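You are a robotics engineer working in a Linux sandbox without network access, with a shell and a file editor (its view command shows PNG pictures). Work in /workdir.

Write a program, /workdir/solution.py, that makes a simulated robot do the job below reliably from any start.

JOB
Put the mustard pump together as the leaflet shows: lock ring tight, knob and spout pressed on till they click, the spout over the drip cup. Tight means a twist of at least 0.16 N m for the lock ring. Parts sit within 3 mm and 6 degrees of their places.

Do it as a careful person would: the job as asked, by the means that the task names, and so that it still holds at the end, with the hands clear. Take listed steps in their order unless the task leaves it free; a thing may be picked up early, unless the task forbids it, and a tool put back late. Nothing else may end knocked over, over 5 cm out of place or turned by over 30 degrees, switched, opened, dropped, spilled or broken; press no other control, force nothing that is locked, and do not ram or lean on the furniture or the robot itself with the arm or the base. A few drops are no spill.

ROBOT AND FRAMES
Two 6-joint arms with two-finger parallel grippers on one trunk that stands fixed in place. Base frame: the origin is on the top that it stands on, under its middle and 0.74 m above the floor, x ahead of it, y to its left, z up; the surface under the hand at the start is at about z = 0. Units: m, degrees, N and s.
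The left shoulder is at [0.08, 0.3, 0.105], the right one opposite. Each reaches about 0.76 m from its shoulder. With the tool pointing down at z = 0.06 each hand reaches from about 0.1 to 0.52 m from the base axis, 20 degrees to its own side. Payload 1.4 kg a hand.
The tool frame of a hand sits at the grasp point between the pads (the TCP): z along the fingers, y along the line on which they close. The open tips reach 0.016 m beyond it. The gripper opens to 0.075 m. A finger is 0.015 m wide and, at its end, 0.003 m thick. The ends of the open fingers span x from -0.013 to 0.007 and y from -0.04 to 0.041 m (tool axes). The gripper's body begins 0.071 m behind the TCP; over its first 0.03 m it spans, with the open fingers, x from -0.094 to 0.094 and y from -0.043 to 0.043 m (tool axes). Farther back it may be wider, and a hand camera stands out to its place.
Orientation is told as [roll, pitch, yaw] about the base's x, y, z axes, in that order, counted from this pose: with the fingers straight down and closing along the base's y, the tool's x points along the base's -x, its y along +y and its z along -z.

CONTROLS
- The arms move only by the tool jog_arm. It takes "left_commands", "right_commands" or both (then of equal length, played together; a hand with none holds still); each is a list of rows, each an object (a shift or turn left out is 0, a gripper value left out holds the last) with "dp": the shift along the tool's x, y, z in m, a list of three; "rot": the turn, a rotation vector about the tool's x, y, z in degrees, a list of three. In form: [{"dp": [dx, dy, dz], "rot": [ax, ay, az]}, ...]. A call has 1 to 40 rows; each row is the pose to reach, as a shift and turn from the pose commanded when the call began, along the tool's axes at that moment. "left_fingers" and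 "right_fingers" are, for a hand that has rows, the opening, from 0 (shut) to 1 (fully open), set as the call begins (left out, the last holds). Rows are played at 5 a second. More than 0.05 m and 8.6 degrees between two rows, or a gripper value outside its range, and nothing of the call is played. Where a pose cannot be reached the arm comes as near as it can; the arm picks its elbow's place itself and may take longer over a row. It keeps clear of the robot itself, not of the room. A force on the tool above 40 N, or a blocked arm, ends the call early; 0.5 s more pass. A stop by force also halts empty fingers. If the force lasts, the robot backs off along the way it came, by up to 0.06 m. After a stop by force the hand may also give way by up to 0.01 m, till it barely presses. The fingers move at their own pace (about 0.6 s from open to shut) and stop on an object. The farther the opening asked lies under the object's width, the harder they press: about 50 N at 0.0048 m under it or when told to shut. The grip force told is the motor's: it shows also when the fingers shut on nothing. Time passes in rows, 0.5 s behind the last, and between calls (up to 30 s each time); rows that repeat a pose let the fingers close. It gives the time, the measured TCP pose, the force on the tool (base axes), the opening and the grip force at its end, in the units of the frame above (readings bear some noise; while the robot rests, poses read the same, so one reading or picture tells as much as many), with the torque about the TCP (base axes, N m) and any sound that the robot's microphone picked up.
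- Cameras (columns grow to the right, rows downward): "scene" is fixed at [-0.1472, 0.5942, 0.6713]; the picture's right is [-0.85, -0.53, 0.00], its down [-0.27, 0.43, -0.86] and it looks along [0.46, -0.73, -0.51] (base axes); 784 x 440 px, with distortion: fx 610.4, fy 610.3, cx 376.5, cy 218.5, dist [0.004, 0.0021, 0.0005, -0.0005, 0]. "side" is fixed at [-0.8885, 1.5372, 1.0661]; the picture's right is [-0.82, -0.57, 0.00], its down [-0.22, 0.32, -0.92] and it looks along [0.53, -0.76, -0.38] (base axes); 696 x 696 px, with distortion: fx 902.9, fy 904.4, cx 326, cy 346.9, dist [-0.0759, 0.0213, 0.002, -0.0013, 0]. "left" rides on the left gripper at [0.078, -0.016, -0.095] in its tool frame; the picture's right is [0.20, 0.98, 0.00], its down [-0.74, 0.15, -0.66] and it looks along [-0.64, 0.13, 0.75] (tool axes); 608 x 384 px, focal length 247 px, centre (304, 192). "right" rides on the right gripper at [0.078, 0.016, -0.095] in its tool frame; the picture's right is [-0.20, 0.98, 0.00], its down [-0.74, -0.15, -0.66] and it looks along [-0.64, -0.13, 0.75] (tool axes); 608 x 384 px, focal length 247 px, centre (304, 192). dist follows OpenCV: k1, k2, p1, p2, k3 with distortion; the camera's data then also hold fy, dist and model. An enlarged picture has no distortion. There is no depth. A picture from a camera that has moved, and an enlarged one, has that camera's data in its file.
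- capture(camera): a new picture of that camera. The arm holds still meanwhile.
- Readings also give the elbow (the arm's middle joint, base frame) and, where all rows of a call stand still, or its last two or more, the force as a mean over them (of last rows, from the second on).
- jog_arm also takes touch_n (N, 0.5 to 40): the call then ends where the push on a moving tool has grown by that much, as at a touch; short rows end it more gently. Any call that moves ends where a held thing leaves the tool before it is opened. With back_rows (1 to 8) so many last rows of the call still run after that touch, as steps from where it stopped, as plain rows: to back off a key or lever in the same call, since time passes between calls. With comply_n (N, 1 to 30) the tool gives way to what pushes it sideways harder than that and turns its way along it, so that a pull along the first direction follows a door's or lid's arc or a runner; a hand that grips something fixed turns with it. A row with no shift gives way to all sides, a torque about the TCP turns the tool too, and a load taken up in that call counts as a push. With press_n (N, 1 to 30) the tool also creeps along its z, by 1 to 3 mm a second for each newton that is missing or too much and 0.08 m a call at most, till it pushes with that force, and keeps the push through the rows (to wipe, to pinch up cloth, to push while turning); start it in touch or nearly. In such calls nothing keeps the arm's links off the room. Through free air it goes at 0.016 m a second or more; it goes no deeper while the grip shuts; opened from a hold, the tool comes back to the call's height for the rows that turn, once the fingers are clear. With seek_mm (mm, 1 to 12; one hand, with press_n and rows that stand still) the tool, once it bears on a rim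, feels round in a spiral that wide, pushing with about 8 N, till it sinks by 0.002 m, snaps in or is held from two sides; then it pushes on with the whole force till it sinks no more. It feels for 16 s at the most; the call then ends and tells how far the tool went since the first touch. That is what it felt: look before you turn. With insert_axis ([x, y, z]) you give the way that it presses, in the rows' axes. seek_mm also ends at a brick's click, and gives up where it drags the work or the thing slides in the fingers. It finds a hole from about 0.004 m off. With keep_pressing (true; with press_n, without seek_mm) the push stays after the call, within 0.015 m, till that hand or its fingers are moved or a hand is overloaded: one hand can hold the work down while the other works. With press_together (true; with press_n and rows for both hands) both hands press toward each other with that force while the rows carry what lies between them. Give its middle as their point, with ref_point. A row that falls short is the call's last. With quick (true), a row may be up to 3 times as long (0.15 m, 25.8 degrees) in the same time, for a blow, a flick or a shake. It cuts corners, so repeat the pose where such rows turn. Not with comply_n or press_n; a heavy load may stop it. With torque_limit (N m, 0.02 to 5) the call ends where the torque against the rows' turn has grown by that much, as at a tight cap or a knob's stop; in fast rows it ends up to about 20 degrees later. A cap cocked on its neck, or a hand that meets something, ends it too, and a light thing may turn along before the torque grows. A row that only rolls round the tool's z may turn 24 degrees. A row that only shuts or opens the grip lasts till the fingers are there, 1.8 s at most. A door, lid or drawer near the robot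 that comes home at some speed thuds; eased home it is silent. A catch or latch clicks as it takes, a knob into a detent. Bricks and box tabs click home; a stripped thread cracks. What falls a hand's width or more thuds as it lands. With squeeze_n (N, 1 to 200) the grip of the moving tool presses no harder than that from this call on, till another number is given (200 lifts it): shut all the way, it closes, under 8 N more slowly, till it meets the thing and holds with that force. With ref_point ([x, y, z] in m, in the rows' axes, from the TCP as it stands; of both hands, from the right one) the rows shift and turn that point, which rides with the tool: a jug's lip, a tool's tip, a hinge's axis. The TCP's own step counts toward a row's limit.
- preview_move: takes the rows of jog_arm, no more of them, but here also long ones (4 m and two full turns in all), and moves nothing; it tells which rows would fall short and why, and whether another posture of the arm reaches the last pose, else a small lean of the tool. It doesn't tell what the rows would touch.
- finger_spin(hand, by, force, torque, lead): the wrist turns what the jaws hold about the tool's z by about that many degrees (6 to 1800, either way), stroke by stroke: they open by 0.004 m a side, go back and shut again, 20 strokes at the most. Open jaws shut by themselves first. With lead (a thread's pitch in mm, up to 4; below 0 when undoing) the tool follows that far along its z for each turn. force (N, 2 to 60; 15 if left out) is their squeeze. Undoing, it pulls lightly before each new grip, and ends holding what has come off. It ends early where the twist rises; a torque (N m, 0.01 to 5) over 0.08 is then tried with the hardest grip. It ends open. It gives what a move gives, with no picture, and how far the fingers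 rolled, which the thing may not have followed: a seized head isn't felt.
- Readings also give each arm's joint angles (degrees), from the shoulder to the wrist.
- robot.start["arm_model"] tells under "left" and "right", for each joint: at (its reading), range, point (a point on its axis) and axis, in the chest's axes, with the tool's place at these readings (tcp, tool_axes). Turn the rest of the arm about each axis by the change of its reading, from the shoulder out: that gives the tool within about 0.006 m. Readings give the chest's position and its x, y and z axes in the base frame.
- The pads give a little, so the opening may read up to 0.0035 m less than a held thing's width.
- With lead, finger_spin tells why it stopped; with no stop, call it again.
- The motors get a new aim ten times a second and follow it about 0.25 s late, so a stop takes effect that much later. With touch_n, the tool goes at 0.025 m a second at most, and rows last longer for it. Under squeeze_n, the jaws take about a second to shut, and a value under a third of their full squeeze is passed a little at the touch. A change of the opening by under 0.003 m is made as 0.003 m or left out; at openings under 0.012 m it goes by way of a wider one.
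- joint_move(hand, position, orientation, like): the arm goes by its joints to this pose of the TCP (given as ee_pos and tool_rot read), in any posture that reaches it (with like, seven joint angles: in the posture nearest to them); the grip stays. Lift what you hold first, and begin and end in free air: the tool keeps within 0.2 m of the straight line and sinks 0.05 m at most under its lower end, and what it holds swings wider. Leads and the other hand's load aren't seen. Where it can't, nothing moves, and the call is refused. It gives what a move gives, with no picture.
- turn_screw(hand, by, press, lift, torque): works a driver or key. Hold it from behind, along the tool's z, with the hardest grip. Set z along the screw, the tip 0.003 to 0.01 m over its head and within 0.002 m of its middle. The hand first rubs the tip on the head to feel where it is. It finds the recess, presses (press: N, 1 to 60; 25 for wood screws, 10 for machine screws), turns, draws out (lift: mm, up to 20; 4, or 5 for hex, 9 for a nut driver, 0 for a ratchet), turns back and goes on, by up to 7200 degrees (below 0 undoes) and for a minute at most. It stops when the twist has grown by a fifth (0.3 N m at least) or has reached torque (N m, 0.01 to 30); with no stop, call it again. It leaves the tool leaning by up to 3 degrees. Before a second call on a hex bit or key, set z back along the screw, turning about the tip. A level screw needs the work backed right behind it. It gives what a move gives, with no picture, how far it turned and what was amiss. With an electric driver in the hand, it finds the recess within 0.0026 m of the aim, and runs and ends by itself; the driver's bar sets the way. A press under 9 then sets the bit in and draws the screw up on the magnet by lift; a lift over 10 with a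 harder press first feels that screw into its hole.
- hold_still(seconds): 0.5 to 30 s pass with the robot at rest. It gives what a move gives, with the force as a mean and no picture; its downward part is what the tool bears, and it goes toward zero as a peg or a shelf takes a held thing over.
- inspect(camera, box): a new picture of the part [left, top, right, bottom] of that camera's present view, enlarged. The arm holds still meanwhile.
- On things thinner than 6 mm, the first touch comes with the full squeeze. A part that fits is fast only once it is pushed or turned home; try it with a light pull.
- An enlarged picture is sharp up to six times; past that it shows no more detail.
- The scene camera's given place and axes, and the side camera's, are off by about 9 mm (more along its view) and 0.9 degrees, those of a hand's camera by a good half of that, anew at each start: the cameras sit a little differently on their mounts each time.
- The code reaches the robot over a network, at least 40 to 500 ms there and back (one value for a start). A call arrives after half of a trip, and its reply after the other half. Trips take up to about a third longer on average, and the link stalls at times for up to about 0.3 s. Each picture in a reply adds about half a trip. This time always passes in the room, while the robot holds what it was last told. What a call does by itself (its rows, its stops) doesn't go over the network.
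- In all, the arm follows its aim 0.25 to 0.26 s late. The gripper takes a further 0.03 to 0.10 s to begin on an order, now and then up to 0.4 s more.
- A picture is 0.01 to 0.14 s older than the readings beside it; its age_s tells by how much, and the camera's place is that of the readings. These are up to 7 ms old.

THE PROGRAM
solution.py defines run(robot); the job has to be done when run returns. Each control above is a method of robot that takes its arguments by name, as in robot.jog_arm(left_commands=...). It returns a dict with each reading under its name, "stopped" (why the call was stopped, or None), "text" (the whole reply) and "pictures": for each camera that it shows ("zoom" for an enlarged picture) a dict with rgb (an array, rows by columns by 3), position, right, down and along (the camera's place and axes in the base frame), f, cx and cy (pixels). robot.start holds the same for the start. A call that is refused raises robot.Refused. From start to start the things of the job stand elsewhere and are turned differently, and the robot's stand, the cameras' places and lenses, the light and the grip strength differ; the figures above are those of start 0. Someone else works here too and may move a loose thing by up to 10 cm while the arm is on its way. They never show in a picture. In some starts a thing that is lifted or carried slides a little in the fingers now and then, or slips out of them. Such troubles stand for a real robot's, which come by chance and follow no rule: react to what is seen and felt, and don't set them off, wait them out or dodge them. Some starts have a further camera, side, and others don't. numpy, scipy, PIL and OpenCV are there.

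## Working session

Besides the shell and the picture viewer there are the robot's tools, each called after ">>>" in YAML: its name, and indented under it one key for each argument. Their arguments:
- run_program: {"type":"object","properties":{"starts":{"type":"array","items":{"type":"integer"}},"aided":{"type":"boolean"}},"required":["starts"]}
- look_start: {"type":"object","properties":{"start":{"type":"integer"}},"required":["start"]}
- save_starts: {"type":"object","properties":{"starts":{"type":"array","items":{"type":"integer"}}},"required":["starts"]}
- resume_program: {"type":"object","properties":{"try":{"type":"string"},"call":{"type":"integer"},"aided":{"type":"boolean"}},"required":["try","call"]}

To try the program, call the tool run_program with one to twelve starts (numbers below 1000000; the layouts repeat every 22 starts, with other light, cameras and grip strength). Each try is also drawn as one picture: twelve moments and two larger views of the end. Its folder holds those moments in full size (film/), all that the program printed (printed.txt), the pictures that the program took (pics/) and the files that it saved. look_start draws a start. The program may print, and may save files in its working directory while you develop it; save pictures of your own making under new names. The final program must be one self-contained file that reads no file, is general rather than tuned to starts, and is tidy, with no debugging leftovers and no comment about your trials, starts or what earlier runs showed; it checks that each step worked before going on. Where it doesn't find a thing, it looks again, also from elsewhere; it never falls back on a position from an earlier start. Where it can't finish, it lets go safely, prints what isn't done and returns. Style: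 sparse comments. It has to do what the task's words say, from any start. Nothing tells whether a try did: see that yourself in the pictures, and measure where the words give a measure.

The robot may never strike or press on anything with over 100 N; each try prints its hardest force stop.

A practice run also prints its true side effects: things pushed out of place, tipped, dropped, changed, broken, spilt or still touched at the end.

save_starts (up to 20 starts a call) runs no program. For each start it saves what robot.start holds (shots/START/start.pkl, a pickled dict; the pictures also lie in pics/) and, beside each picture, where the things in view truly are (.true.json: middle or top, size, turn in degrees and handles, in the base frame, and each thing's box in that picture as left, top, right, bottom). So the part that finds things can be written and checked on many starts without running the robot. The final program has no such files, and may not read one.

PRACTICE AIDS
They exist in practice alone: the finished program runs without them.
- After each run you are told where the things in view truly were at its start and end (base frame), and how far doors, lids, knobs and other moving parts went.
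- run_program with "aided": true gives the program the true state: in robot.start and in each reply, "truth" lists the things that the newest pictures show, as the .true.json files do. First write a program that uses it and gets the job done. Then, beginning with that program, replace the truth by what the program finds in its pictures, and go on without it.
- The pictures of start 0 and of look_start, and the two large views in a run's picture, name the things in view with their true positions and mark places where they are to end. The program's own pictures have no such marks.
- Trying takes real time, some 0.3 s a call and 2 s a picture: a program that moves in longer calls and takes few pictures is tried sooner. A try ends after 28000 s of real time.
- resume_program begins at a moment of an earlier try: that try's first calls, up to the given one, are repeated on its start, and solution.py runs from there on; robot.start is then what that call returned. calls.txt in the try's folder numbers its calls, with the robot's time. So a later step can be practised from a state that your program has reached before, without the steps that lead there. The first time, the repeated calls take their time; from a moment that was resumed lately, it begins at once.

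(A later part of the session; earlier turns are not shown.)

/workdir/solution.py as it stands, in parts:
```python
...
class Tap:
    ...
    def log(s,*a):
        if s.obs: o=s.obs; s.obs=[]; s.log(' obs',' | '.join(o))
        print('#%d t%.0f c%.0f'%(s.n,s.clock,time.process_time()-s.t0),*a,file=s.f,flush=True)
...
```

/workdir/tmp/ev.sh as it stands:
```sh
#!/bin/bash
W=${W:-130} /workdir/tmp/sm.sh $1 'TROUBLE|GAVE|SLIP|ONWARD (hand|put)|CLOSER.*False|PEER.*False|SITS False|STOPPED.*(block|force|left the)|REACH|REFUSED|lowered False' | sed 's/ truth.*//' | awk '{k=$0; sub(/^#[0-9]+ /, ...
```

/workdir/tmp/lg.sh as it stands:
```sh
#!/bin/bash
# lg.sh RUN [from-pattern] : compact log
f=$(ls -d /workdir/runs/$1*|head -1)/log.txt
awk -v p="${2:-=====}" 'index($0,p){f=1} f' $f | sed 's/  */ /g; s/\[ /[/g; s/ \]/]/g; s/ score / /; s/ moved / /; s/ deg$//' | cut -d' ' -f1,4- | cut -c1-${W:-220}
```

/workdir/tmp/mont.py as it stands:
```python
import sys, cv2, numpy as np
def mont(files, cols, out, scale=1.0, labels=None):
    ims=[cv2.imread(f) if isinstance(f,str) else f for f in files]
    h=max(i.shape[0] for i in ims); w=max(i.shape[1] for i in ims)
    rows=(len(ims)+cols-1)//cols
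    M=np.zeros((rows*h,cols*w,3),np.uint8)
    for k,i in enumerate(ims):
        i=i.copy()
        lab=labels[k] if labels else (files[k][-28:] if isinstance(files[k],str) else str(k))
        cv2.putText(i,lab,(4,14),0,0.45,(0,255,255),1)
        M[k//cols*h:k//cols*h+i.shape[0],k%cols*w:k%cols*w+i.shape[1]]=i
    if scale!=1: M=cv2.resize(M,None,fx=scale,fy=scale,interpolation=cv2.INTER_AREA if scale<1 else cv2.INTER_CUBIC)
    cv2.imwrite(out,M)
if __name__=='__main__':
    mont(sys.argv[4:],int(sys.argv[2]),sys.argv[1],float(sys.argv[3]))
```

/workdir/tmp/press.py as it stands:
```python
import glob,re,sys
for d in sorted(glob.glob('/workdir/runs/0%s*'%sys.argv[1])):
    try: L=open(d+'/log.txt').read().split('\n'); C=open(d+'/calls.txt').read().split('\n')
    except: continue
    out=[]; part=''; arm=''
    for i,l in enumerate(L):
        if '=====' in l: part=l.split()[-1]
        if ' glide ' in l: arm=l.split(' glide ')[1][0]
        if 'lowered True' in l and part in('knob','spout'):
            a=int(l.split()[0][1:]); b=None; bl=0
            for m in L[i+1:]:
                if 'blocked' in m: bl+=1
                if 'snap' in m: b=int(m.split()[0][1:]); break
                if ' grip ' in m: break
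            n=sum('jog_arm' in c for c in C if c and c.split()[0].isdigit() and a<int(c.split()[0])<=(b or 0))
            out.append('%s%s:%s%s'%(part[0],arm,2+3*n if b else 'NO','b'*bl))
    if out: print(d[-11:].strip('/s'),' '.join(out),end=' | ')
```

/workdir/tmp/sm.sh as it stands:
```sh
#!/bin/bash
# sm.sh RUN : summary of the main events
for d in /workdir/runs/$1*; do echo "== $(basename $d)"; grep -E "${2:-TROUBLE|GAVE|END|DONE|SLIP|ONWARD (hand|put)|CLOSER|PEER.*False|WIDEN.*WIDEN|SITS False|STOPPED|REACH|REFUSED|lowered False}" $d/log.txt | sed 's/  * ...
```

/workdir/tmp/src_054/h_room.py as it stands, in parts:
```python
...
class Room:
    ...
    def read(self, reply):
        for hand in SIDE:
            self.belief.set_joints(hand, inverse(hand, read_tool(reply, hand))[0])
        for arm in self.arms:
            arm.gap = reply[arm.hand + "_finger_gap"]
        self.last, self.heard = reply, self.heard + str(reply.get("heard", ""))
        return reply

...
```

>>> run_program:
  starts: [219,267,268,269,270,285,271,272]

```text
start 219: the program ran to its end; ended at 1072 s after 521 calls; force stops 0; side effects: none; picture: runs/064_start219/film.png
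truly, at the start (base frame, m): drip cup middle [0.371, -0.423, 0.028], turned 11.0 degrees; pump lid middle [0.45, 0.042, 0.029], turned 57.0 degrees; pump barrel middle [0.138, -0.069, 0.018], turned 90.0 degrees; valve ball middle [0.29, -0.32, 0.03], turned 90.0 degrees; pump spring middle [0.39, -0.08, 0.057], turned -90.0 degrees; pump plunger middle [0.511, -0.124, 0.052], turned -75.0 degrees; lock ring middle [0.272, -0.517, 0.02], turned -33.0 degrees; pump knob middle [0.356, -0.497, 0.028], turned 94.0 degrees; pump spout middle [0.411, -0.326, 0.021], turned -107.0 degrees; red napkin middle [0.481, 0.276, 0.018], its own corners [[0.499, 0.269, 0.008], [0.533, 0.195, 0.01], [0.459, 0.161, 0.001], [0.379, 0.378, 0.001]], 33% lying open; blue peg tin middle [0.27, 0.34, 0.015], turned -90.0 degrees; clothes peg middle [0.26, 0.245, 0.006], turned -90.0 degrees; mustard well middle [0.34, -0.209, 0.077], turned -88.0 degrees; blue drying board middle [0.375, -0.205, 0.019], turned -90.0 degrees; green fry carton middle [0.37, 0.54, 0.012], turned -90.0 degrees; yellow t-shirt middle [0.341, -0.682, 0.032], its own corners (two of the hem, then the upper outer ends) [[0.345, -0.761, 0.001], [0.337, -0.689, 0.001], [0.439, -0.633, 0.001], [0.264, -0.737, 0.001]], the middle of its top edge [0.363, -0.598, 0.005], 21% lying open
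truly, at the end (base frame, m): drip cup middle [0.271, -0.211, 0.04], turned 37.0 degrees; pump lid middle [0.375, -0.208, 0.151], turned -88.0 degrees; pump barrel middle [0.393, -0.207, 0.112], turned -4.0 degrees; valve ball middle [0.393, -0.208, 0.061], turned 47.0 degrees; pump spring middle [0.392, -0.207, 0.104], turned -88.0 degrees; pump plunger middle [0.393, -0.208, 0.189], turned -64.0 degrees; lock ring middle [0.393, -0.207, 0.169], turned 35.0 degrees; pump knob middle [0.393, -0.208, 0.233], turned 136.0 degrees; pump spout middle [0.303, -0.21, 0.19], turned -88.0 degrees; yellow t-shirt middle [0.341, -0.682, 0.032], its own corners (two of the hem, then the upper outer ends) [[0.345, -0.761, 0.001], [0.337, -0.689, 0.001], [0.439, -0.633, 0.001], [0.264, -0.737, 0.001]], the middle of its top edge [0.363, -0.598, 0.005], 21% lying open; green fry carton middle [0.37, 0.54, 0.012], turned -90.0 degrees; pizza box lid flap middle [0.285, 0.625, 0.002], turned to 0.0 degrees (shut 90.0, open 0.0); pizza box left lid wing middle [0.393, 0.735, 0.002], turned to 0.0 degrees (shut 90.0, open 0.0); red fry carton middle [0.21, 0.54, 0.012], turned -90.0 degrees; pizza box lid middle [0.285, 0.738, 0.002], turned to 0.0 degrees (shut 90.0, open 0.0); blue peg tin middle [0.27, 0.34, 0.015], turned -90.0 degrees
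truly, parts that move: pizza box lid flap turns from 90 (shut) to 0 (open) degrees: 0 at the start, 0 to 0 on the way, 0 at the end; pizza box left lid wing turns from 90 (shut) to 0 (open) degrees: 0 at the start, 0 to 0 on the way, 0 at the end; pizza box lid turns from 90 (shut) to 0 (open) degrees: 0 at the start, 0 to 0 on the way, 0 at the end; pizza box right lid wing turns from 90 (shut) to 0 (open) degrees: 0 at the start, 0 to 0 on the way, 0 at the end
Trying the lid again: the lid lies otherwise than it seemed
left []

start 267: the program ran to its end; ended at 1148 s after 524 calls; force stops 0; side effects: none; picture: runs/064_start267/film.png
truly, at the start (base frame, m): drip cup middle [0.5, -0.265, 0.028], turned 77.0 degrees; pump lid middle [0.461, 0.231, 0.029], turned -175.0 degrees; pump barrel middle [0.191, -0.026, 0.064], turned -102.0 degrees; valve ball middle [0.29, -0.17, 0.03], turned 90.0 degrees; pump spring middle [0.39, 0.07, 0.057], turned -90.0 degrees; pump plunger middle [0.516, -0.147, 0.052], turned -64.0 degrees; lock ring middle [0.202, -0.222, 0.018], turned 97.0 degrees; pump knob middle [0.469, -0.342, 0.028], turned 57.0 degrees; pump spout middle [0.388, -0.225, 0.051], turned -90.0 degrees; red napkin middle [0.481, 0.426, 0.018], its own corners [[0.499, 0.419, 0.008], [0.533, 0.345, 0.01], [0.459, 0.311, 0.001], [0.379, 0.528, 0.001]], 33% lying open; clothes peg middle [0.26, 0.395, 0.006], turned -90.0 degrees; mustard well middle [0.34, -0.055, 0.077], turned -90.0 degrees; blue peg tin middle [0.27, 0.49, 0.015], turned -90.0 degrees; yellow t-shirt middle [0.341, -0.532, 0.032], its own corners (two of the hem, then the upper outer ends) [[0.345, -0.611, 0.001], [0.337, -0.539, 0.001], [0.439,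 -0.483, 0.001], [0.264, -0.587, 0.001]], the middle of its top edge [0.363, -0.448, 0.005], 21% lying open; blue drying board middle [0.375, -0.055, 0.019], turned -90.0 degrees; pump leaflet middle [0.648, -0.018, 0.133], turned -90.0 degrees
truly, at the end (base frame, m): drip cup middle [0.27, -0.055, 0.04], turned 67.0 degrees; pump lid middle [0.375, -0.055, 0.151], turned -91.0 degrees; pump barrel middle [0.392, -0.055, 0.112], turned -123.0 degrees; valve ball middle [0.392, -0.055, 0.061], turned 160.0 degrees; pump spring middle [0.392, -0.054, 0.104], turned -102.0 degrees; pump plunger middle [0.393, -0.055, 0.189], turned -55.0 degrees; lock ring middle [0.393, -0.055, 0.169], turned 93.0 degrees; pump knob middle [0.393, -0.055, 0.232], turned 97.0 degrees; pump spout middle [0.302, -0.054, 0.19], turned -90.0 degrees; yellow t-shirt middle [0.341, -0.532, 0.032], its own corners (two of the hem, then the upper outer ends) [[0.345, -0.611, 0.001], [0.337, -0.539, 0.001], [0.439, -0.483, 0.001], [0.264, -0.587, 0.001]], the middle of its top edge [0.363, -0.448, 0.005], 21% lying open; blue peg tin middle [0.27, 0.49, 0.015], turned -90.0 degrees; red napkin middle [0.481, 0.426, 0.018], its own corners [[0.499, 0.419, 0.008], [0.533, 0.345, 0.01], [0.459, 0.311, 0.001], [0.379, 0.528, 0.001]], 33% lying open; clothes peg middle [0.26, 0.395, 0.006], turned -90.0 degrees
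truly, parts that move: pizza box lid flap turns from 90 (shut) to 0 (open) degrees: 0 at the start, 0 to 0 on the way, 0 at the end
left []

start 268: the program ran to its end; ended at 1417 s after 577 calls; force stops 0; side effects: none; picture: runs/064_start268/film.png
truly, at the start (base frame, m): drip cup middle [0.307, -0.457, 0.028], turned 60.0 degrees; pump lid middle [0.311, 0.02, 0.029], turned 90.0 degrees; pump barrel middle [0.178, -0.083, 0.076], turned 45.0 degrees; valve ball middle [0.24, -0.32, 0.03], turned 90.0 degrees; pump spring middle [0.34, -0.08, 0.057], turned -90.0 degrees; pump plunger middle [0.462, -0.361, 0.052], turned 38.0 degrees; lock ring middle [0.232, -0.462, 0.024], turned 103.0 degrees; pump knob middle [0.381, -0.589, 0.016], turned -144.0 degrees; pump spout middle [0.316, -0.314, 0.021], turned -76.0 degrees; red napkin middle [0.431, 0.276, 0.018], its own corners [[0.449, 0.269, 0.008], [0.483, 0.195, 0.01], [0.409, 0.161, 0.001], [0.329, 0.378, 0.001]], 33% lying open; yellow t-shirt middle [0.291, -0.682, 0.032], its own corners (two of the hem, then the upper outer ends) [[0.295, -0.761, 0.001], [0.287, -0.689, 0.001], [0.389, -0.633, 0.001], [0.214, -0.737, 0.001]], the middle of its top edge [0.313, -0.598, 0.005], 21% lying open; blue peg tin middle [0.22, 0.34, 0.015], turned -90.0 degrees; clothes peg middle [0.21, 0.245, 0.006], turned -90.0 degrees; green fry carton middle [0.32, 0.54, 0.012], turned -90.0 degrees; red fry carton middle [0.16, 0.54, 0.012], turned -90.0 degrees; mustard well middle [0.29, -0.205, 0.077], turned -90.0 degrees
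truly, at the end (base frame, m): drip cup middle [0.221, -0.205, 0.04], turned -47.0 degrees; pump lid middle [0.325, -0.205, 0.151], turned -91.0 degrees; pump barrel middle [0.343, -0.205, 0.112], turned -36.0 degrees; valve ball middle [0.343, -0.205, 0.061], turned 98.0 degrees; pump spring middle [0.344, -0.205, 0.104], turned -81.0 degrees; pump plunger middle [0.343, -0.205, 0.189], turned 67.0 degrees; lock ring middle [0.343, -0.205, 0.169], turned 147.0 degrees; pump knob middle [0.343, -0.205, 0.233], turned -45.0 degrees; pump spout middle [0.253, -0.204, 0.19], turned -91.0 degrees; yellow t-shirt middle [0.291, -0.682, 0.032], its own corners (two of the hem, then the upper outer ends) [[0.295, -0.761, 0.001], [0.287, -0.689, 0.001], [0.389, -0.633, 0.001], [0.214, -0.737, 0.001]], the middle of its top edge [0.313, -0.598, 0.005], 21% lying open; green fry carton middle [0.32, 0.54, 0.012], turned -90.0 degrees; red fry carton middle [0.16, 0.54, 0.012], turned -90.0 degrees; blue peg tin middle [0.22, 0.34, 0.015], turned -90.0 degrees; red napkin middle [0.431, 0.276, 0.018], its own corners [[0.449, 0.269, 0.008], [0.483, 0.195, 0.01], [0.409, 0.161, 0.001], [0.329, 0.378, 0.001]], 33% lying open; mustard well middle [0.29, -0.205, 0.077], turned -90.0 degrees; pump leaflet middle [0.61, -0.236, 0.133], turned -89.0 degrees
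truly, parts that move: pizza box left lid wing turns from 90 (shut) to 0 (open) degrees: 0 at the start, 0 to 0 on the way, 0 at the end; pizza box lid flap turns from 90 (shut) to 0 (open) degrees: 0 at the start, 0 to 0 on the way, 0 at the end; pizza box lid turns from 90 (shut) to 0 (open) degrees: 0 at the start, 0 to 0 on the way, 0 at the end; pizza box left back ear turns from 90 (shut) to 0 (open) degrees: 0 at the start, 0 to 0 on the way, 0 at the end
Trying the drip cup again: the drip cup is not where it was
left []

start 269: the program ran to its end; ended at 1109 s after 515 calls; force stops 0; side effects: none; picture: runs/064_start269/film.png
truly, at the start (base frame, m): drip cup middle [0.327, -0.351, 0.028], turned 124.0 degrees; pump lid middle [0.396, 0.05, 0.029], turned -80.0 degrees; pump barrel middle [0.248, -0.008, 0.076], turned -7.0 degrees; valve ball middle [0.24, -0.32, 0.03], turned 90.0 degrees; pump spring middle [0.34, -0.08, 0.057], turned -90.0 degrees; pump plunger middle [0.46, -0.495, 0.052], turned 12.0 degrees; lock ring middle [0.226, -0.461, 0.024], turned 42.0 degrees; pump knob middle [0.331, -0.49, 0.028], turned 76.0 degrees; pump spout middle [0.475, -0.346, 0.019], turned 0.0 degrees; red napkin middle [0.431, 0.276, 0.018], its own corners [[0.449, 0.269, 0.008], [0.483, 0.195, 0.01], [0.409, 0.161, 0.001], [0.329, 0.378, 0.001]], 33% lying open; blue peg tin middle [0.22, 0.34, 0.015], turned -90.0 degrees; clothes peg middle [0.21, 0.245, 0.006], turned -90.0 degrees; yellow t-shirt middle [0.291, -0.682, 0.032], its own corners (two of the hem, then the upper outer ends) [[0.295, -0.761, 0.001], [0.287, -0.689, 0.001], [0.389, -0.633, 0.001], [0.214, -0.737, 0.001]], the middle of its top edge [0.313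, -0.598, 0.005], 21% lying open; green fry carton middle [0.32, 0.54, 0.012], turned -90.0 degrees; red fry carton middle [0.16, 0.54, 0.012], turned -90.0 degrees; mustard well middle [0.29, -0.205, 0.077], turned -90.0 degrees
truly, at the end (base frame, m): drip cup middle [0.22, -0.205, 0.04], turned -76.0 degrees; pump lid middle [0.325, -0.205, 0.151], turned -90.0 degrees; pump barrel middle [0.343, -0.206, 0.112], turned -49.0 degrees; valve ball middle [0.344, -0.206, 0.061], turned 135.0 degrees; pump spring middle [0.343, -0.206, 0.104], turned -89.0 degrees; pump plunger middle [0.344, -0.205, 0.189], turned 60.0 degrees; lock ring middle [0.343, -0.205, 0.169], turned 96.0 degrees; pump knob middle [0.344, -0.205, 0.232], turned 134.0 degrees; pump spout middle [0.253, -0.205, 0.19], turned -91.0 degrees; yellow t-shirt middle [0.291, -0.682, 0.032], its own corners (two of the hem, then the upper outer ends) [[0.295, -0.761, 0.001], [0.287, -0.689, 0.001], [0.389, -0.633, 0.001], [0.214, -0.737, 0.001]], the middle of its top edge [0.313, -0.598, 0.005], 21% lying open; green fry carton middle [0.32, 0.54, 0.012], turned -90.0 degrees; pizza box lid flap middle [0.235, 0.625, 0.002], turned to 0.0 degrees (shut 90.0, open 0.0); pizza box lid middle [0.235, 0.738, 0.002], turned to 0.0 degrees (shut 90.0, open 0.0); red fry carton middle [0.16, 0.54, 0.012], turned -90.0 degrees; blue peg tin middle [0.22, 0.34, 0.015], turned -90.0 degrees; pizza box right lid wing middle [0.127, 0.735, 0.002], turned to 0.0 degrees (shut 90.0, open 0.0)
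truly, parts that move: pizza box lid flap turns from 90 (shut) to 0 (open) degrees: 0 at the start, 0 to 0 on the way, 0 at the end; pizza box lid turns from 90 (shut) to 0 (open) degrees: 0 at the start, 0 to 0 on the way, 0 at the end; pizza box right lid wing turns from 90 (shut) to 0 (open) degrees: 0 at the start, 0 to 0 on the way, 0 at the end; pizza box left lid wing turns from 90 (shut) to 0 (open) degrees: 0 at the start, 0 to 0 on the way, 0 at the end
Trying the drip cup again: the drip cup does not go in
Trying the ball again: the grip missed the ball
left []

start 270: the program ran to its end; ended at 1198 s after 484 calls; force stops 0; side effects: none; picture: runs/064_start270/film.png
truly, at the start (base frame, m): drip cup middle [0.461, -0.355, 0.028], turned -54.0 degrees; pump lid middle [0.483, 0.078, 0.029], turned 177.0 degrees; pump barrel middle [0.192, -0.028, 0.064], turned -69.0 degrees; valve ball middle [0.29, -0.27, 0.03], turned 90.0 degrees; pump spring middle [0.39, -0.03, 0.057], turned -90.0 degrees; pump plunger middle [0.561, -0.026, 0.034], turned -49.0 degrees; lock ring middle [0.268, -0.441, 0.024], turned -177.0 degrees; pump knob middle [0.523, -0.278, 0.028], turned 2.0 degrees; pump spout middle [0.491, -0.442, 0.019], turned -56.0 degrees; red napkin middle [0.481, 0.326, 0.018], its own corners [[0.499, 0.319, 0.008], [0.533, 0.245, 0.01], [0.459, 0.211, 0.001], [0.379, 0.428, 0.001]], 33% lying open; mustard well middle [0.34, -0.155, 0.077], turned -90.0 degrees; clothes peg middle [0.26, 0.295, 0.006], turned -90.0 degrees; blue drying board middle [0.375, -0.155, 0.019], turned -90.0 degrees; blue peg tin middle [0.27, 0.39, 0.015], turned -90.0 degrees; pump leaflet middle [0.661, -0.159, 0.133], turned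 -89.0 degrees; green fry carton middle [0.37, 0.59, 0.012], turned -90.0 degrees
truly, at the end (base frame, m): drip cup middle [0.271, -0.154, 0.04], turned -43.0 degrees; pump lid middle [0.375, -0.155, 0.151], turned -91.0 degrees; pump barrel middle [0.393, -0.154, 0.112], turned -121.0 degrees; valve ball middle [0.393, -0.154, 0.061], turned 44.0 degrees; pump spring middle [0.393, -0.154, 0.104], turned -93.0 degrees; pump plunger middle [0.394, -0.154, 0.189], turned -28.0 degrees; lock ring middle [0.393, -0.155, 0.169], turned -144.0 degrees; pump knob middle [0.394, -0.154, 0.233], turned 22.0 degrees; pump spout middle [0.303, -0.154, 0.19], turned -90.0 degrees; yellow t-shirt middle [0.341, -0.632, 0.032], its own corners (two of the hem, then the upper outer ends) [[0.345, -0.711, 0.001], [0.337, -0.639, 0.001], [0.439, -0.583, 0.001], [0.264, -0.687, 0.001]], the middle of its top edge [0.363, -0.548, 0.005], 21% lying open; blue peg tin middle [0.27, 0.39, 0.015], turned -90.0 degrees; red napkin middle [0.481, 0.326, 0.018], its own corners [[0.499, 0.319, 0.008], [0.533, 0.245, 0.01], [0.459, 0.211, 0.001], [0.379, 0.428, 0.001]], 33% lying open; clothes peg middle [0.26, 0.295, 0.006], turned -90.0 degrees
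truly, parts that move: pizza box left back ear turns from 90 (shut) to 0 (open) degrees: 0 at the start, 0 to 0 on the way, 0 at the end; pizza box lid flap turns from 90 (shut) to 0 (open) degrees: 0 at the start, 0 to 0 on the way, 0 at the end; pizza box left lid wing turns from 90 (shut) to 0 (open) degrees: 0 at the start, 0 to 0 on the way, 0 at the end; pizza box lid turns from 90 (shut) to 0 (open) degrees: 0 at the start, 0 to 0 on the way, 0 at the end; pizza box right lid wing turns from 90 (shut) to 0 (open) degrees: 0 at the start, 0 to 0 on the way, 0 at the end
left []

start 285: the program ran to its end; ended at 1110 s after 531 calls; force stops 0; side effects: none; picture: runs/064_start285/film.png
truly, at the start (base frame, m): drip cup middle [0.371, -0.423, 0.028], turned 11.0 degrees; pump lid middle [0.45, 0.042, 0.029], turned 57.0 degrees; pump barrel middle [0.138, -0.069, 0.018], turned 90.0 degrees; valve ball middle [0.29, -0.32, 0.03], turned 90.0 degrees; pump spring middle [0.39, -0.08, 0.057], turned -90.0 degrees; pump plunger middle [0.511, -0.124, 0.052], turned -75.0 degrees; lock ring middle [0.272, -0.517, 0.02], turned -33.0 degrees; pump knob middle [0.356, -0.497, 0.028], turned 94.0 degrees; pump spout middle [0.411, -0.326, 0.021], turned -107.0 degrees; red napkin middle [0.481, 0.276, 0.018], its own corners [[0.499, 0.269, 0.008], [0.533, 0.195, 0.01], [0.459, 0.161, 0.001], [0.379, 0.378, 0.001]], 33% lying open; blue peg tin middle [0.27, 0.34, 0.015], turned -90.0 degrees; clothes peg middle [0.26, 0.245, 0.006], turned -90.0 degrees; mustard well middle [0.34, -0.205, 0.077], turned -90.0 degrees; blue drying board middle [0.375, -0.205, 0.019], turned -90.0 degrees; green fry carton middle [0.37, 0.54, 0.012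], turned -90.0 degrees; yellow t-shirt middle [0.341, -0.682, 0.032], its own corners (two of the hem, then the upper outer ends) [[0.345, -0.761, 0.001], [0.337, -0.689, 0.001], [0.439, -0.633, 0.001], [0.264, -0.737, 0.001]], the middle of its top edge [0.363, -0.598, 0.005], 21% lying open
truly, at the end (base frame, m): drip cup middle [0.271, -0.206, 0.04], turned 103.0 degrees; pump lid middle [0.375, -0.205, 0.151], turned -90.0 degrees; pump barrel middle [0.393, -0.205, 0.112], turned 33.0 degrees; valve ball middle [0.393, -0.205, 0.061], turned 60.0 degrees; pump spring middle [0.394, -0.204, 0.104], turned -83.0 degrees; pump plunger middle [0.394, -0.205, 0.189], turned -58.0 degrees; lock ring middle [0.393, -0.205, 0.169], turned 41.0 degrees; pump knob middle [0.394, -0.205, 0.232], turned 143.0 degrees; pump spout middle [0.303, -0.204, 0.19], turned -90.0 degrees; yellow t-shirt middle [0.341, -0.682, 0.032], its own corners (two of the hem, then the upper outer ends) [[0.345, -0.761, 0.001], [0.337, -0.689, 0.001], [0.439, -0.633, 0.001], [0.264, -0.737, 0.001]], the middle of its top edge [0.363, -0.598, 0.005], 21% lying open; red fry carton middle [0.21, 0.54, 0.012], turned -90.0 degrees; blue peg tin middle [0.27, 0.34, 0.015], turned -90.0 degrees; red napkin middle [0.481, 0.276, 0.018], its own corners [[0.499, 0.269, 0.008], [0.533, 0.195, 0.01], [0.459, 0.161, 0.001], [0.379, 0.378, 0.001]], 33% lying open; mustard well middle [0.34, -0.205, 0.077], turned -90.0 degrees; clothes peg middle [0.26, 0.245, 0.006], turned -90.0 degrees; blue drying board middle [0.375, -0.205, 0.019], turned -90.0 degrees
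truly, parts that move: pizza box lid flap turns from 90 (shut) to 0 (open) degrees: 0 at the start, 0 to 0 on the way, 0 at the end; pizza box left lid wing turns from 90 (shut) to 0 (open) degrees: 0 at the start, 0 to 0 on the way, 0 at the end; pizza box lid turns from 90 (shut) to 0 (open) degrees: 0 at the start, 0 to 0 on the way, 0 at the end; pizza box back wall turns from 90 (shut) to 0 (open) degrees: -0 at the start, -0 to -0 on the way, -0 at the end
Trying the drip cup again: the drip cup is not where it was
left []

start 271: the program ran to its end; ended at 991 s after 462 calls; force stops 0; side effects: none; picture: runs/064_start271/film.png
truly, at the start (base frame, m): drip cup middle [0.477, -0.441, 0.028], turned -61.0 degrees; pump lid middle [0.463, 0.118, 0.029], turned -19.0 degrees; pump barrel middle [0.305, 0.049, 0.076], turned 117.0 degrees; valve ball middle [0.29, -0.27, 0.03], turned 90.0 degrees; pump spring middle [0.39, -0.03, 0.057], turned -90.0 degrees; pump plunger middle [0.505, -0.177, 0.052], turned -90.0 degrees; lock ring middle [0.254, -0.335, 0.024], turned -7.0 degrees; pump knob middle [0.37, -0.41, 0.028], turned -90.0 degrees; pump spout middle [0.494, -0.33, 0.021], turned -16.0 degrees; red napkin middle [0.481, 0.326, 0.018], its own corners [[0.499, 0.319, 0.008], [0.533, 0.245, 0.01], [0.459, 0.211, 0.001], [0.379, 0.428, 0.001]], 33% lying open; mustard well middle [0.34, -0.155, 0.077], turned -90.0 degrees; clothes peg middle [0.26, 0.295, 0.006], turned -90.0 degrees; blue drying board middle [0.375, -0.155, 0.019], turned -90.0 degrees; blue peg tin middle [0.27, 0.39, 0.015], turned -90.0 degrees; pump leaflet middle [0.659, -0.151, 0.133], turned -90.0 degrees; green fry carton middle [0.37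, 0.59, 0.012], turned -90.0 degrees
truly, at the end (base frame, m): drip cup middle [0.269, -0.155, 0.04], turned -137.0 degrees; pump lid middle [0.375, -0.155, 0.151], turned -91.0 degrees; pump barrel middle [0.393, -0.155, 0.112], turned 77.0 degrees; pump plunger middle [0.393, -0.155, 0.189], turned -150.0 degrees; lock ring middle [0.393, -0.155, 0.169], turned 20.0 degrees; pump knob middle [0.393, -0.155, 0.232], turned -41.0 degrees; pump spout middle [0.302, -0.154, 0.19], turned -91.0 degrees; yellow t-shirt middle [0.341, -0.632, 0.032], its own corners (two of the hem, then the upper outer ends) [[0.345, -0.711, 0.001], [0.337, -0.639, 0.001], [0.439, -0.583, 0.001], [0.264, -0.687, 0.001]], the middle of its top edge [0.363, -0.548, 0.005], 21% lying open; green fry carton middle [0.37, 0.59, 0.012], turned -90.0 degrees; pizza box lid flap middle [0.285, 0.675, 0.002], turned to 0.0 degrees (shut 90.0, open 0.0); red fry carton middle [0.21, 0.59, 0.012], turned -90.0 degrees; pizza box left lid wing middle [0.393, 0.785, 0.002], turned to 0.0 degrees (shut 90.0, open 0.0); blue peg tin middle [0.27, 0.39, 0.015], turned -90.0 degrees; pizza box lid middle [0.285, 0.788, 0.002], turned to 0.0 degrees (shut 90.0, open 0.0); red napkin middle [0.481, 0.326, 0.018], its own corners [[0.499, 0.319, 0.008], [0.533, 0.245, 0.01], [0.459, 0.211, 0.001], [0.379, 0.428, 0.001]], 33% lying open; pizza box right lid wing middle [0.177, 0.785, 0.002], turned to 0.0 degrees (shut 90.0, open 0.0)
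truly, parts that move: pizza box lid flap turns from 90 (shut) to 0 (open) degrees: 0 at the start, 0 to 0 on the way, 0 at the end; pizza box left lid wing turns from 90 (shut) to 0 (open) degrees: 0 at the start, 0 to 0 on the way, 0 at the end; pizza box lid turns from 90 (shut) to 0 (open) degrees: 0 at the start, 0 to 0 on the way, 0 at the end; pizza box right lid wing turns from 90 (shut) to 0 (open) degrees: 0 at the start, 0 to 0 on the way, 0 at the end
left []

start 272: the program ran to its end; ended at 1113 s after 548 calls; force stops 0; side effects: none; picture: runs/064_start272/film.png
truly, at the start (base frame, m): drip cup middle [0.5, -0.253, 0.028], turned 50.0 degrees; pump lid middle [0.474, 0.06, 0.029], turned 174.0 degrees; pump barrel middle [0.244, -0.065, 0.076], turned -144.0 degrees; valve ball middle [0.29, -0.32, 0.03], turned 90.0 degrees; pump spring middle [0.39, -0.08, 0.057], turned -90.0 degrees; pump plunger middle [0.506, -0.386, 0.052], turned 144.0 degrees; lock ring middle [0.24, -0.385, 0.024], turned 164.0 degrees; pump knob middle [0.467, -0.467, 0.028], turned -142.0 degrees; pump spout middle [0.361, -0.442, 0.021], turned -105.0 degrees; red napkin middle [0.481, 0.276, 0.018], its own corners [[0.499, 0.269, 0.008], [0.533, 0.195, 0.01], [0.459, 0.161, 0.001], [0.379, 0.378, 0.001]], 33% lying open; blue peg tin middle [0.27, 0.34, 0.015], turned -90.0 degrees; clothes peg middle [0.26, 0.245, 0.006], turned -90.0 degrees; mustard well middle [0.34, -0.206, 0.077], turned -89.0 degrees; blue drying board middle [0.375, -0.205, 0.019], turned -90.0 degrees; green fry carton middle [0.37, 0.54, 0.012], turned -90.0 degrees; yellow t-shirt middle [0.341, -0.682, 0.032], its own corners (two of the hem, then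 the upper outer ends) [[0.345, -0.761, 0.001], [0.337, -0.689, 0.001], [0.439, -0.633, 0.001], [0.264, -0.737, 0.001]], the middle of its top edge [0.363, -0.598, 0.005], 21% lying open
truly, at the end (base frame, m): drip cup middle [0.271, -0.206, 0.04], turned -80.0 degrees; pump lid middle [0.375, -0.206, 0.151], turned -90.0 degrees; pump barrel middle [0.393, -0.206, 0.112], turned -174.0 degrees; valve ball middle [0.392, -0.206, 0.061], turned 147.0 degrees; pump spring middle [0.393, -0.205, 0.104], turned -82.0 degrees; pump plunger middle [0.393, -0.205, 0.189], turned 165.0 degrees; lock ring middle [0.393, -0.206, 0.169], turned -169.0 degrees; pump knob middle [0.393, -0.205, 0.233], turned -101.0 degrees; pump spout middle [0.303, -0.206, 0.19], turned -90.0 degrees; green fry carton middle [0.37, 0.54, 0.012], turned -90.0 degrees; yellow t-shirt middle [0.341, -0.682, 0.032], its own corners (two of the hem, then the upper outer ends) [[0.345, -0.761, 0.001], [0.337, -0.689, 0.001], [0.439, -0.633, 0.001], [0.264, -0.737, 0.001]], the middle of its top edge [0.363, -0.598, 0.005], 21% lying open; red fry carton middle [0.21, 0.54, 0.012], turned -90.0 degrees; blue peg tin middle [0.27, 0.34, 0.015], turned -90.0 degrees; red napkin middle [0.481, 0.276, 0.018], its own corners [[0.499, 0.269, 0.008], [0.533, 0.195, 0.01], [0.459, 0.161, 0.001], [0.379, 0.378, 0.001]], 33% lying open; box leaflet middle [0.619, 0.89, 0.133], turned -90.0 degrees; mustard well middle [0.34, -0.206, 0.077], turned -89.0 degrees
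truly, parts that move: pizza box lid flap turns from 90 (shut) to 0 (open) degrees: 0 at the start, 0 to 0 on the way, 0 at the end; pizza box left lid wing turns from 90 (shut) to 0 (open) degrees: 0 at the start, 0 to 0 on the way, 0 at the end; pizza box lid turns from 90 (shut) to 0 (open) degrees: 0 at the start, 0 to 0 on the way, 0 at the end; pizza box right lid wing turns from 90 (shut) to 0 (open) degrees: 0 at the start, 0 to 0 on the way, 0 at the end
left []
```

```bash
cd /workdir; python3 tmp/press.py 64; echo; W=150 tmp/ev.sh 064; for s in 219 267 268 269 270 285 271 272; do echo $s $(grep -h SITS runs/064_start$s/log.txt | awk '{print $5,$7,$9}' | uniq | tr '\n' '|'); done
```

```text
64_start219 kr:17 sl:20bbbb | 64_start267 kr:17 sr:14 | 64_start268 kl:20bbbbb sl:20bbbb | 64_start269 kr:17 sl:17bb | 64_start270 kr:17 sr:17 | 64_start271 kr:17 sl:14 | 64_start272 kr:14 sl:17 | 64_start285 kr:17 sl:17bbb | 
== 064_start219
#81 TROUBLE Failed the lid lies otherwise than it seemed None
#457 ONWARD put_down 9.1
#501 STOPPED stopped in row 4 (left hand): the arm was blocked; the commanded pose is now the measured 
#503 STOPPED stopped in row 7 (left hand): the arm was blocked; the commanded pose is now the measured 
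#505 STOPPED stopped in row 8 (left hand): the arm was blocked; the commanded pose is now the measured 
   x2
#521 t1072 c110
== 064_start267
#54 SLIP [.06 .04 -28.96] .17/62 .24/117 ev 13899
#80 ONWARD put_down 5.5
#331 SLIP [1.42 -1.47 -1.32] .89/67 .96/67 ev 79
#524 t1148 c109
== 064_start268
#44 TROUBLE Failed the drip cup is not where it was None
#109 ONWARD put_down 5.5
#437 ONWARD hand_over 7.8
#475 STOPPED stopped in row 4 (left hand): the arm was blocked; the commanded pose is now the measured 
#477 STOPPED stopped in row 6 (left hand): the arm was blocked; the commanded pose is now the measured 
#479 STOPPED stopped in row 7 (left hand): the arm was blocked; the commanded pose is now the measured 
#481 STOPPED stopped in row 8 (left hand): the arm was blocked; the commanded pose is now the measured 
   x2
#504 ONWARD hand_over 9.4
#557 STOPPED stopped in row 4 (left hand): the arm was blocked; the commanded pose is now the measured 
#559 STOPPED stopped in row 7 (left hand): the arm was blocked; the commanded pose is now the measured 
   x2
#563 STOPPED stopped in row 8 (left hand): the arm was blocked; the commanded pose is now the measured 
#577 t1417 c140
== 064_start269
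#72 lowered False aside 7.2 h 5.8
#72 TROUBLE Failed the drip cup does not go in None
#177 TROUBLE Failed the grip missed the ball None
#449 ONWARD hand_over 8.5
#500 STOPPED stopped in row 4 (left hand): the arm was blocked; the commanded pose is now the measured 
#502 STOPPED stopped in row 7 (left hand): the arm was blocked; the commanded pose is now the measured 
#515 t1108 c101
== 064_start270
#484 t1198 c98
== 064_start271
#408 SLIP [.87 -.71 -7.57] .41/154 .69/164 ev 998
#408 ONWARD hand_over 7.7
#462 t990 c101
== 064_start272
#269 SLIP [-.39 -.41 -4.83] .75/87 .87/88 ev 297
#478 ONWARD hand_over 9.5
#548 t1113 c110
== 064_start285
#38 TROUBLE Failed the drip cup is not where it was None
#276 SLIP [1.16 .07 -14.56] .45/85 .94/101 ev 1616
#469 ONWARD put_down 9.7
#513 STOPPED stopped in row 5 (left hand): the arm was blocked; the commanded pose is now the measured 
#515 STOPPED stopped in row 7 (left hand): the arm was blocked; the commanded pose is now the measured 
#517 STOPPED stopped in row 8 (left hand): the arm was blocked; the commanded pose is now the measured 
#531 t1110 c120
219 True 0.9 -0.9|True 0.9 -0.6|True 0.7 0.2|True 0.5 -0.3|True 1.1 -0.0|True 0.6 -0.4|True 0.7 9.7|True 0.1 0.4|True 0.5 0.2|
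267 True 0.5 -0.7|True 1.1 -1.5|True 0.7 0.2|True 0.8 -0.3|True 3.1 0.0|True 0.7 -0.3|True 0.3 8.2|True 0.1 0.3|True 0.4 -0.1|
268 True 0.7 -1.0|True 0.8 -1.1|True 0.9 0.2|True 0.7 -0.4|True 4.2 -0.1|True 0.8 -0.5|True 0.7 8.9|True 0.6 0.3|True 0.7 0.3|
269 True 0.5 0.2|True 0.6 -0.2|True 0.6 -0.1|True 1.0 -0.2|True 3.4 0.0|True 0.8 -0.3|True 0.4 9.4|True 0.1 0.3|True 1.2 0.6|
270 True 1.0 -0.8|True 1.0 0.0|True 0.9 0.1|True 1.5 -0.3|True 2.5 0.1|True 0.7 -0.3|True 0.8 9.4|True 0.4 0.3|True 0.7 -0.1|
285 True 1.0 -0.1|True 1.1 -0.8|True 1.2 0.3|True 0.9 -0.3|True 2.9 -0.0|True 0.9 -0.4|True 0.9 9.0|True 0.2 0.1|True 0.3 -0.2|
271 True 0.6 -0.0|True 0.8 -0.2|True 0.9 0.2|True 0.7 -0.2|True 1.4 0.0|True 1.0 -0.1|True 1.1 9.4|True 0.1 0.2|True 0.7 -0.1|
272 True 1.1 -0.3|True 1.6 -0.7|True 1.8 0.2|True 0.7 -0.4|True 3.0 -0.1|True 0.8 -0.4|True 0.7 9.6|True 0.3 0.4|True 0.8 0.2|
```

```bash
cd /workdir; W=200 tmp/lg.sh 064_start269 | awk '/===== drip/{p=1} /===== lid/{p=0} p' | head -70
```

```text
#43 ===== drip cup
#43 GRASP drip cup right 0 tilt 7 [318.9 -357.9 12.5] yaw -0.1 lean 0.6
#44 travel r [-11 16 93 75 90 -2] [-0.87 0.48 -0.4]
#49 obs r:well 0.92/74 3.9 | r:board 0.76/94 0.3 | r:well 0.93/74 0.2 | s:well 0.76/458 0.7 | r:p cup 0.87/180 0.5 | s:p cup 0.83/145 1.0
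#49 settle r [-0.9 -0.46 0.79] off [0. 0.1 -0.3 0.1 -0.1 -0.1]
#51 obs r:p cup 0.87/182 1.1
#51 settle r [-0.7 -0.52 -0.22] off [0.1 0.2 -0.4 0.2 -0.1 -0.1]
#53 obs r:p cup 0.83/183 1.1
#53 grip r 40.3 17.1
#54 glide r z 92.5 [-0.53 -0.37 -1.72] F [-0.5, -0.6, -0.6] T [-0.05, -0.04, -0.02]
#55 obs r:p cup 0.75/154 0.2
#55 SAVED s_held55
#55 ONWARD place 1.3
#57 travel r [52 -25 133 69 96 -96] [0.51 1.88 2.57]
#58 travel l [41 -35 135 32 69 -24] [1.23 -0.69 2.63]
#64 obs r:well 0.28!/186 3.1 | l:well 0.61/261 2.8 | s:well 0.67/127 0.8 | r:p cup 0.74/154 0.2 | l:p cup 0.71/83 6.7 | s:p cup 0.67!/9 1.5
#64 settle r [-0.19 0.02 -0.56] off [-0.1 0.1 -0.1 -0. -0.1 -0.2]
#66 obs r:well 0.38!/139 2.9 | l:well 0.55/210 0.2 | r:p cup 0.75/153 0.1 | l:p cup 0.91/76 1.3
#66 lower aside 0.6 h 11.9 end 0.0
#67 glide r z 58.2 [0.53 -1.73 8.34] F [-0.1, 2.5, 8.3] T [-0.2, 0.18, -0.04]
#69 glide r z 55.2 [3.34 -1.86 10.49] F [-1.6, 1.2, 9.3] T [-0.24, 0.16, -0.03]
#71 glide r z 50.7 [5.12 -1.31 14.59] F [-2.6, 0.1, 11.5] T [-0.21, 0.16, 0.01]
#72 lowered False aside 7.2 h 5.8
#72 TROUBLE Failed the drip cup does not go in None
#75 glide r z 77.2 [-1.02 -1.21 -0.7] F [0.6, -1.8, -0.7] T [0.0, 0.04, 0.02]
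#75 ONWARD place 2.9
#76 travel r [53 -27 134 69 96 -95] [-0.37 -1.3 -0.36]
#77 travel l [64 -19 128 27 77 25] [-0.89 -0.51 -0.07]
#82 obs r:well 0.46/203 2.6 | l:well 0.60/273 4.3 | s:well 0.67/64 0.7 | r:p cup 0.75/153 0.9 | l:p cup 0.92/85 2.0
#82 settle r [0.4 -0.21 -0.19] off [-0. -0.2 -0. -0.1 -0.2 0.]
#84 obs r:well 0.30!/142 1.0 | l:well 0.54/208 0.7 | r:p cup 0.61/152 0.2 | l:p cup 0.95/92 1.3
#84 lower aside 0.6 h 12.3 end 0.0
#85 glide r z 57.3 [-0.45 0.27 1.17] F [-1.5, 1.0, 0.9] T [0.04, 0.05, -0.04]
#86 glide r z 54.3 [-0.45 0.37 3.97] F [-1.4, 0.2, 4.1] T [0.02, 0.23, -0.04]
#86 lowered True aside 0.6 h -0.0
#88 grip r 53.3 0.0
#89 glide r z 108.3 [-0.96 -1.03 -0.56] F [0.3, -1.6, -1.0] T [-0.01, -0.04, 0.02]
#92 obs r:well 0.65/140 2.2 | l:well 0.54/179 1.0 | s:well 0.69/79 0.5 | r:p cup 0.83/164 1.3 | l:p cup 0.98/140 0.4 | s:p cup 0.72/39 0.5
#92 SITS True aside 0.5 h 0.2
#92 SITS True aside 0.5 h 0.2
#92 DONE drip cup [-105.2 -0.5 12.2] yaw 160.1 lean 0.7 None
#92 SAVED s_dripcup
```

```bash
cd /workdir; W=220 tmp/lg.sh 064_start267 | awk '{n=substr($1,2)+0} n>=30&&n<=82' | head -50; ls runs/064_start267/o0[45]*; grep -h SLIP runs/05*/log.txt runs/06*/log.txt | awk '{print $(NF-3),$(NF-2),$NF}' | sort -t' ' -k2,2 | head -14
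```

```text
#31 ===== drip cup
#31 GRASP drip cup right 0 tilt 53 [507.2 -265.9 11.8] yaw 0.0 lean 0.6
#32 travel r [-16 20 102 40 37 -65] [-0.62 -0.83 -1.]
#37 obs r:well 0.36!/79 5.6 | r:board 0.67/128 3.3 | r:well 0.57/84 0.4 | s:well 0.68/450 12.1 | r:p cup 0.83/142 1.3 | s:p cup 0.88/181 2.8
#37 settle r [1.61 -0.3 1.29] off [0. 0.2 -0.2 -0.2 -0. 0.1]
#40 obs r:p cup 0.74/106 1.0
#40 settle r [-0.2 -0.55 -0.97] off [0.1 0.2 -0.2 -0.2 0. 0.2]
#42 obs r:p cup 0.40!/49 0.4
#42 grip r 40.5 15.5
#43 glide r z 85.7 [1.8 -0.11 -4.71] F [2.4, -0.7, -1.7] T [0.01, -0.04, 0.03]
#44 obs r:p cup 0.39!/62 0.2
#44 SAVED s_held44
#44 ONWARD place 3.9
#45 travel r [46 -25 148 5 84 -1] [0.1 -0.37 -0.9]
#46 travel l [61 -23 134 25 90 -31] [2.27 0.02 3.5]
#52 obs r:well 0.51/326 6.3 | l:well 0.60/273 4.9 | s:well 0.88/71 0.6 | r:p cup 0.85/61 0.6 | l:p cup 0.91/91 1.1
#52 settle r [-0.18 0.11 -1.11] off [0.1 -0.2 -0.2 -0.1 0. 0.1]
#54 obs r:well 0.48/265 2.2 | l:well 0.61/196 0.7
#54 SLIP [0.06 0.04 -28.96] 0.17/62 0.24/117 ev 13899
#57 obs r:p cup 0.21!/117 0.3 | l:p cup 0.31!/107 2.7
#57 settle r [0.46 0.55 0.75] off [0.1 -0.2 -0.2 0. -0. 0.1]
#59 obs r:well 0.48/153 1.6 | l:well 0.61/202 0.5 | r:p cup 0.19!/170 0.9 | l:p cup 0.15!/171 1.8
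#59 lower aside 1.0 h 11.2 end 0.0
#60 glide r z 81.3 [-0.45 0.07 0.37] F [0.7, 0.3, -0.6] T [-0.05, 0.0, 0.0]
#61 glide r z 78.3 [-0.26 -0.02 0.43] F [0.5, -0.3, -0.1] T [0.0, -0.01, 0.03]
#61 lowered True aside 0.4 h -3.6
#63 grip r 53.4 0.0
#64 glide r z 111.9 [-0.98 0.58 1.6] F [0.2, -0.8, -0.7] T [-0.03, 0.01, 0.01]
#67 obs r:well 0.60/164 0.8 | l:well 0.65/196 0.2 | s:well 0.92/66 1.1 | r:p cup 0.97/141 0.9 | l:p cup 0.90/137 0.8
#67 SITS True aside 0.5 h -0.7
#67 SITS True aside 0.5 h -0.7
#67 DONE drip cup [-105.2 0.2 11.3] yaw -10.0 lean 0.4 None
#67 SAVED s_dripcup
#67 ===== lid
#67 GRASP lid left 0 tilt 30 [463.5 230.9 11.8] yaw -84.2 lean 1.0
#68 travel l [12 8 106 36 90 -2] [0.51 -1.37 0.96]
#73 obs l:board 0.87/64 4.5 | WIDEN | s:well 0.72/346 2.0 | l:lid 0.67/339 3.0 | s:lid 0.64/187 3.9
#73 settle l [0.04 -0.85 0.35] off [-0.1 0. -0.1 -0.1 -0.3 -0.1]
#76 obs l:lid 0.71/318 0.8
#76 settle l [0.22 -1.14 0.44] off [-0.2 0.1 -0.2 -0.1 -0.1 -0.]
#78 obs l:lid 0.73/297 0.3
#78 grip l 42.9 52.9
#79 glide l z 88.5 [4.05 -0.59 -0.88] F [1.7, -0.6, -2.2] T [-0.07, 0.05, 0.02]
#80 obs l:lid 0.71/262 1.0
#80 SAVED s_held80
#80 ONWARD put_down 5.5
#81 travel l [38 5 110 65 120 88] [-0.45 1.96 -0.01]
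runs/064_start267/o041_r_dripcup.jpg
runs/064_start267/o044_r_dripcup.jpg
runs/064_start267/o049_l_dripcup.jpg
runs/064_start267/o049_r_dripcup.jpg
runs/064_start267/o054_l_dripcup.jpg
runs/064_start267/o054_r_dripcup.jpg
runs/064_start267/o059_l_dripcup.jpg
runs/064_start267/o059_r_dripcup.jpg
0.17/62 0.24/117 13899
0.43/238 0.49/238 41
0.43/258 0.52/275 125
0.52/246 0.57/248 89
0.52/244 0.58/247 146
0.53/265 0.62/265 131
0.32/72 0.63/75 214
0.61/245 0.66/246 68
0.58/107 0.67/104 80
0.57/99 0.69/107 170
0.41/154 0.69/164 998
0.45/107 0.73/106 873
0.63/93 0.74/96 68
0.46/253 0.76/259 356
```

```bash
cd /workdir; d=runs/064_start267; python3 tmp/mont.py tmp/m.jpg 3 0.7 $d/o044_r_dripcup.jpg $d/o049_r_dripcup.jpg $d/o049_l_dripcup.jpg $d/o054_r_dripcup.jpg $d/o054_l_dripcup.jpg $d/o059_l_dripcup.jpg; python3 - <<'P'
import glob,re
n=0
for f in sorted(glob.glob('/workdir/runs/0[456]*/log.txt')):
    L=open(f).read().split('\n')
    for i,l in enumerate(L):
        if ' lower aside' in l:
            o=next((m for m in L[i-1:i-4:-1] if ' obs ' in m),'')
            items=o.split(' obs ')[-1].split(' | ')
            part=next((m.split('===== ')[1] for m in L[i::-1] if '=====' in m),'?')
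            mine=[x for x in items if x[2:].startswith(part[-5:])]
            n+=1
            if not any('!' not in x for x in mine): print(f[14:-8],l.split()[0],part,mine)
print(n)
P
```

```text
056_start203 #64 drip cup ['r:p cup 0.44!/153 0.0', 'l:p cup 0.18!/34 1.7']
061_start263 #468 ? []
062_start263 #470 ? []
063_start263 #540 ? []
064_start267 #59 drip cup ['r:p cup 0.19!/170 0.9', 'l:p cup 0.15!/171 1.8']
485
```

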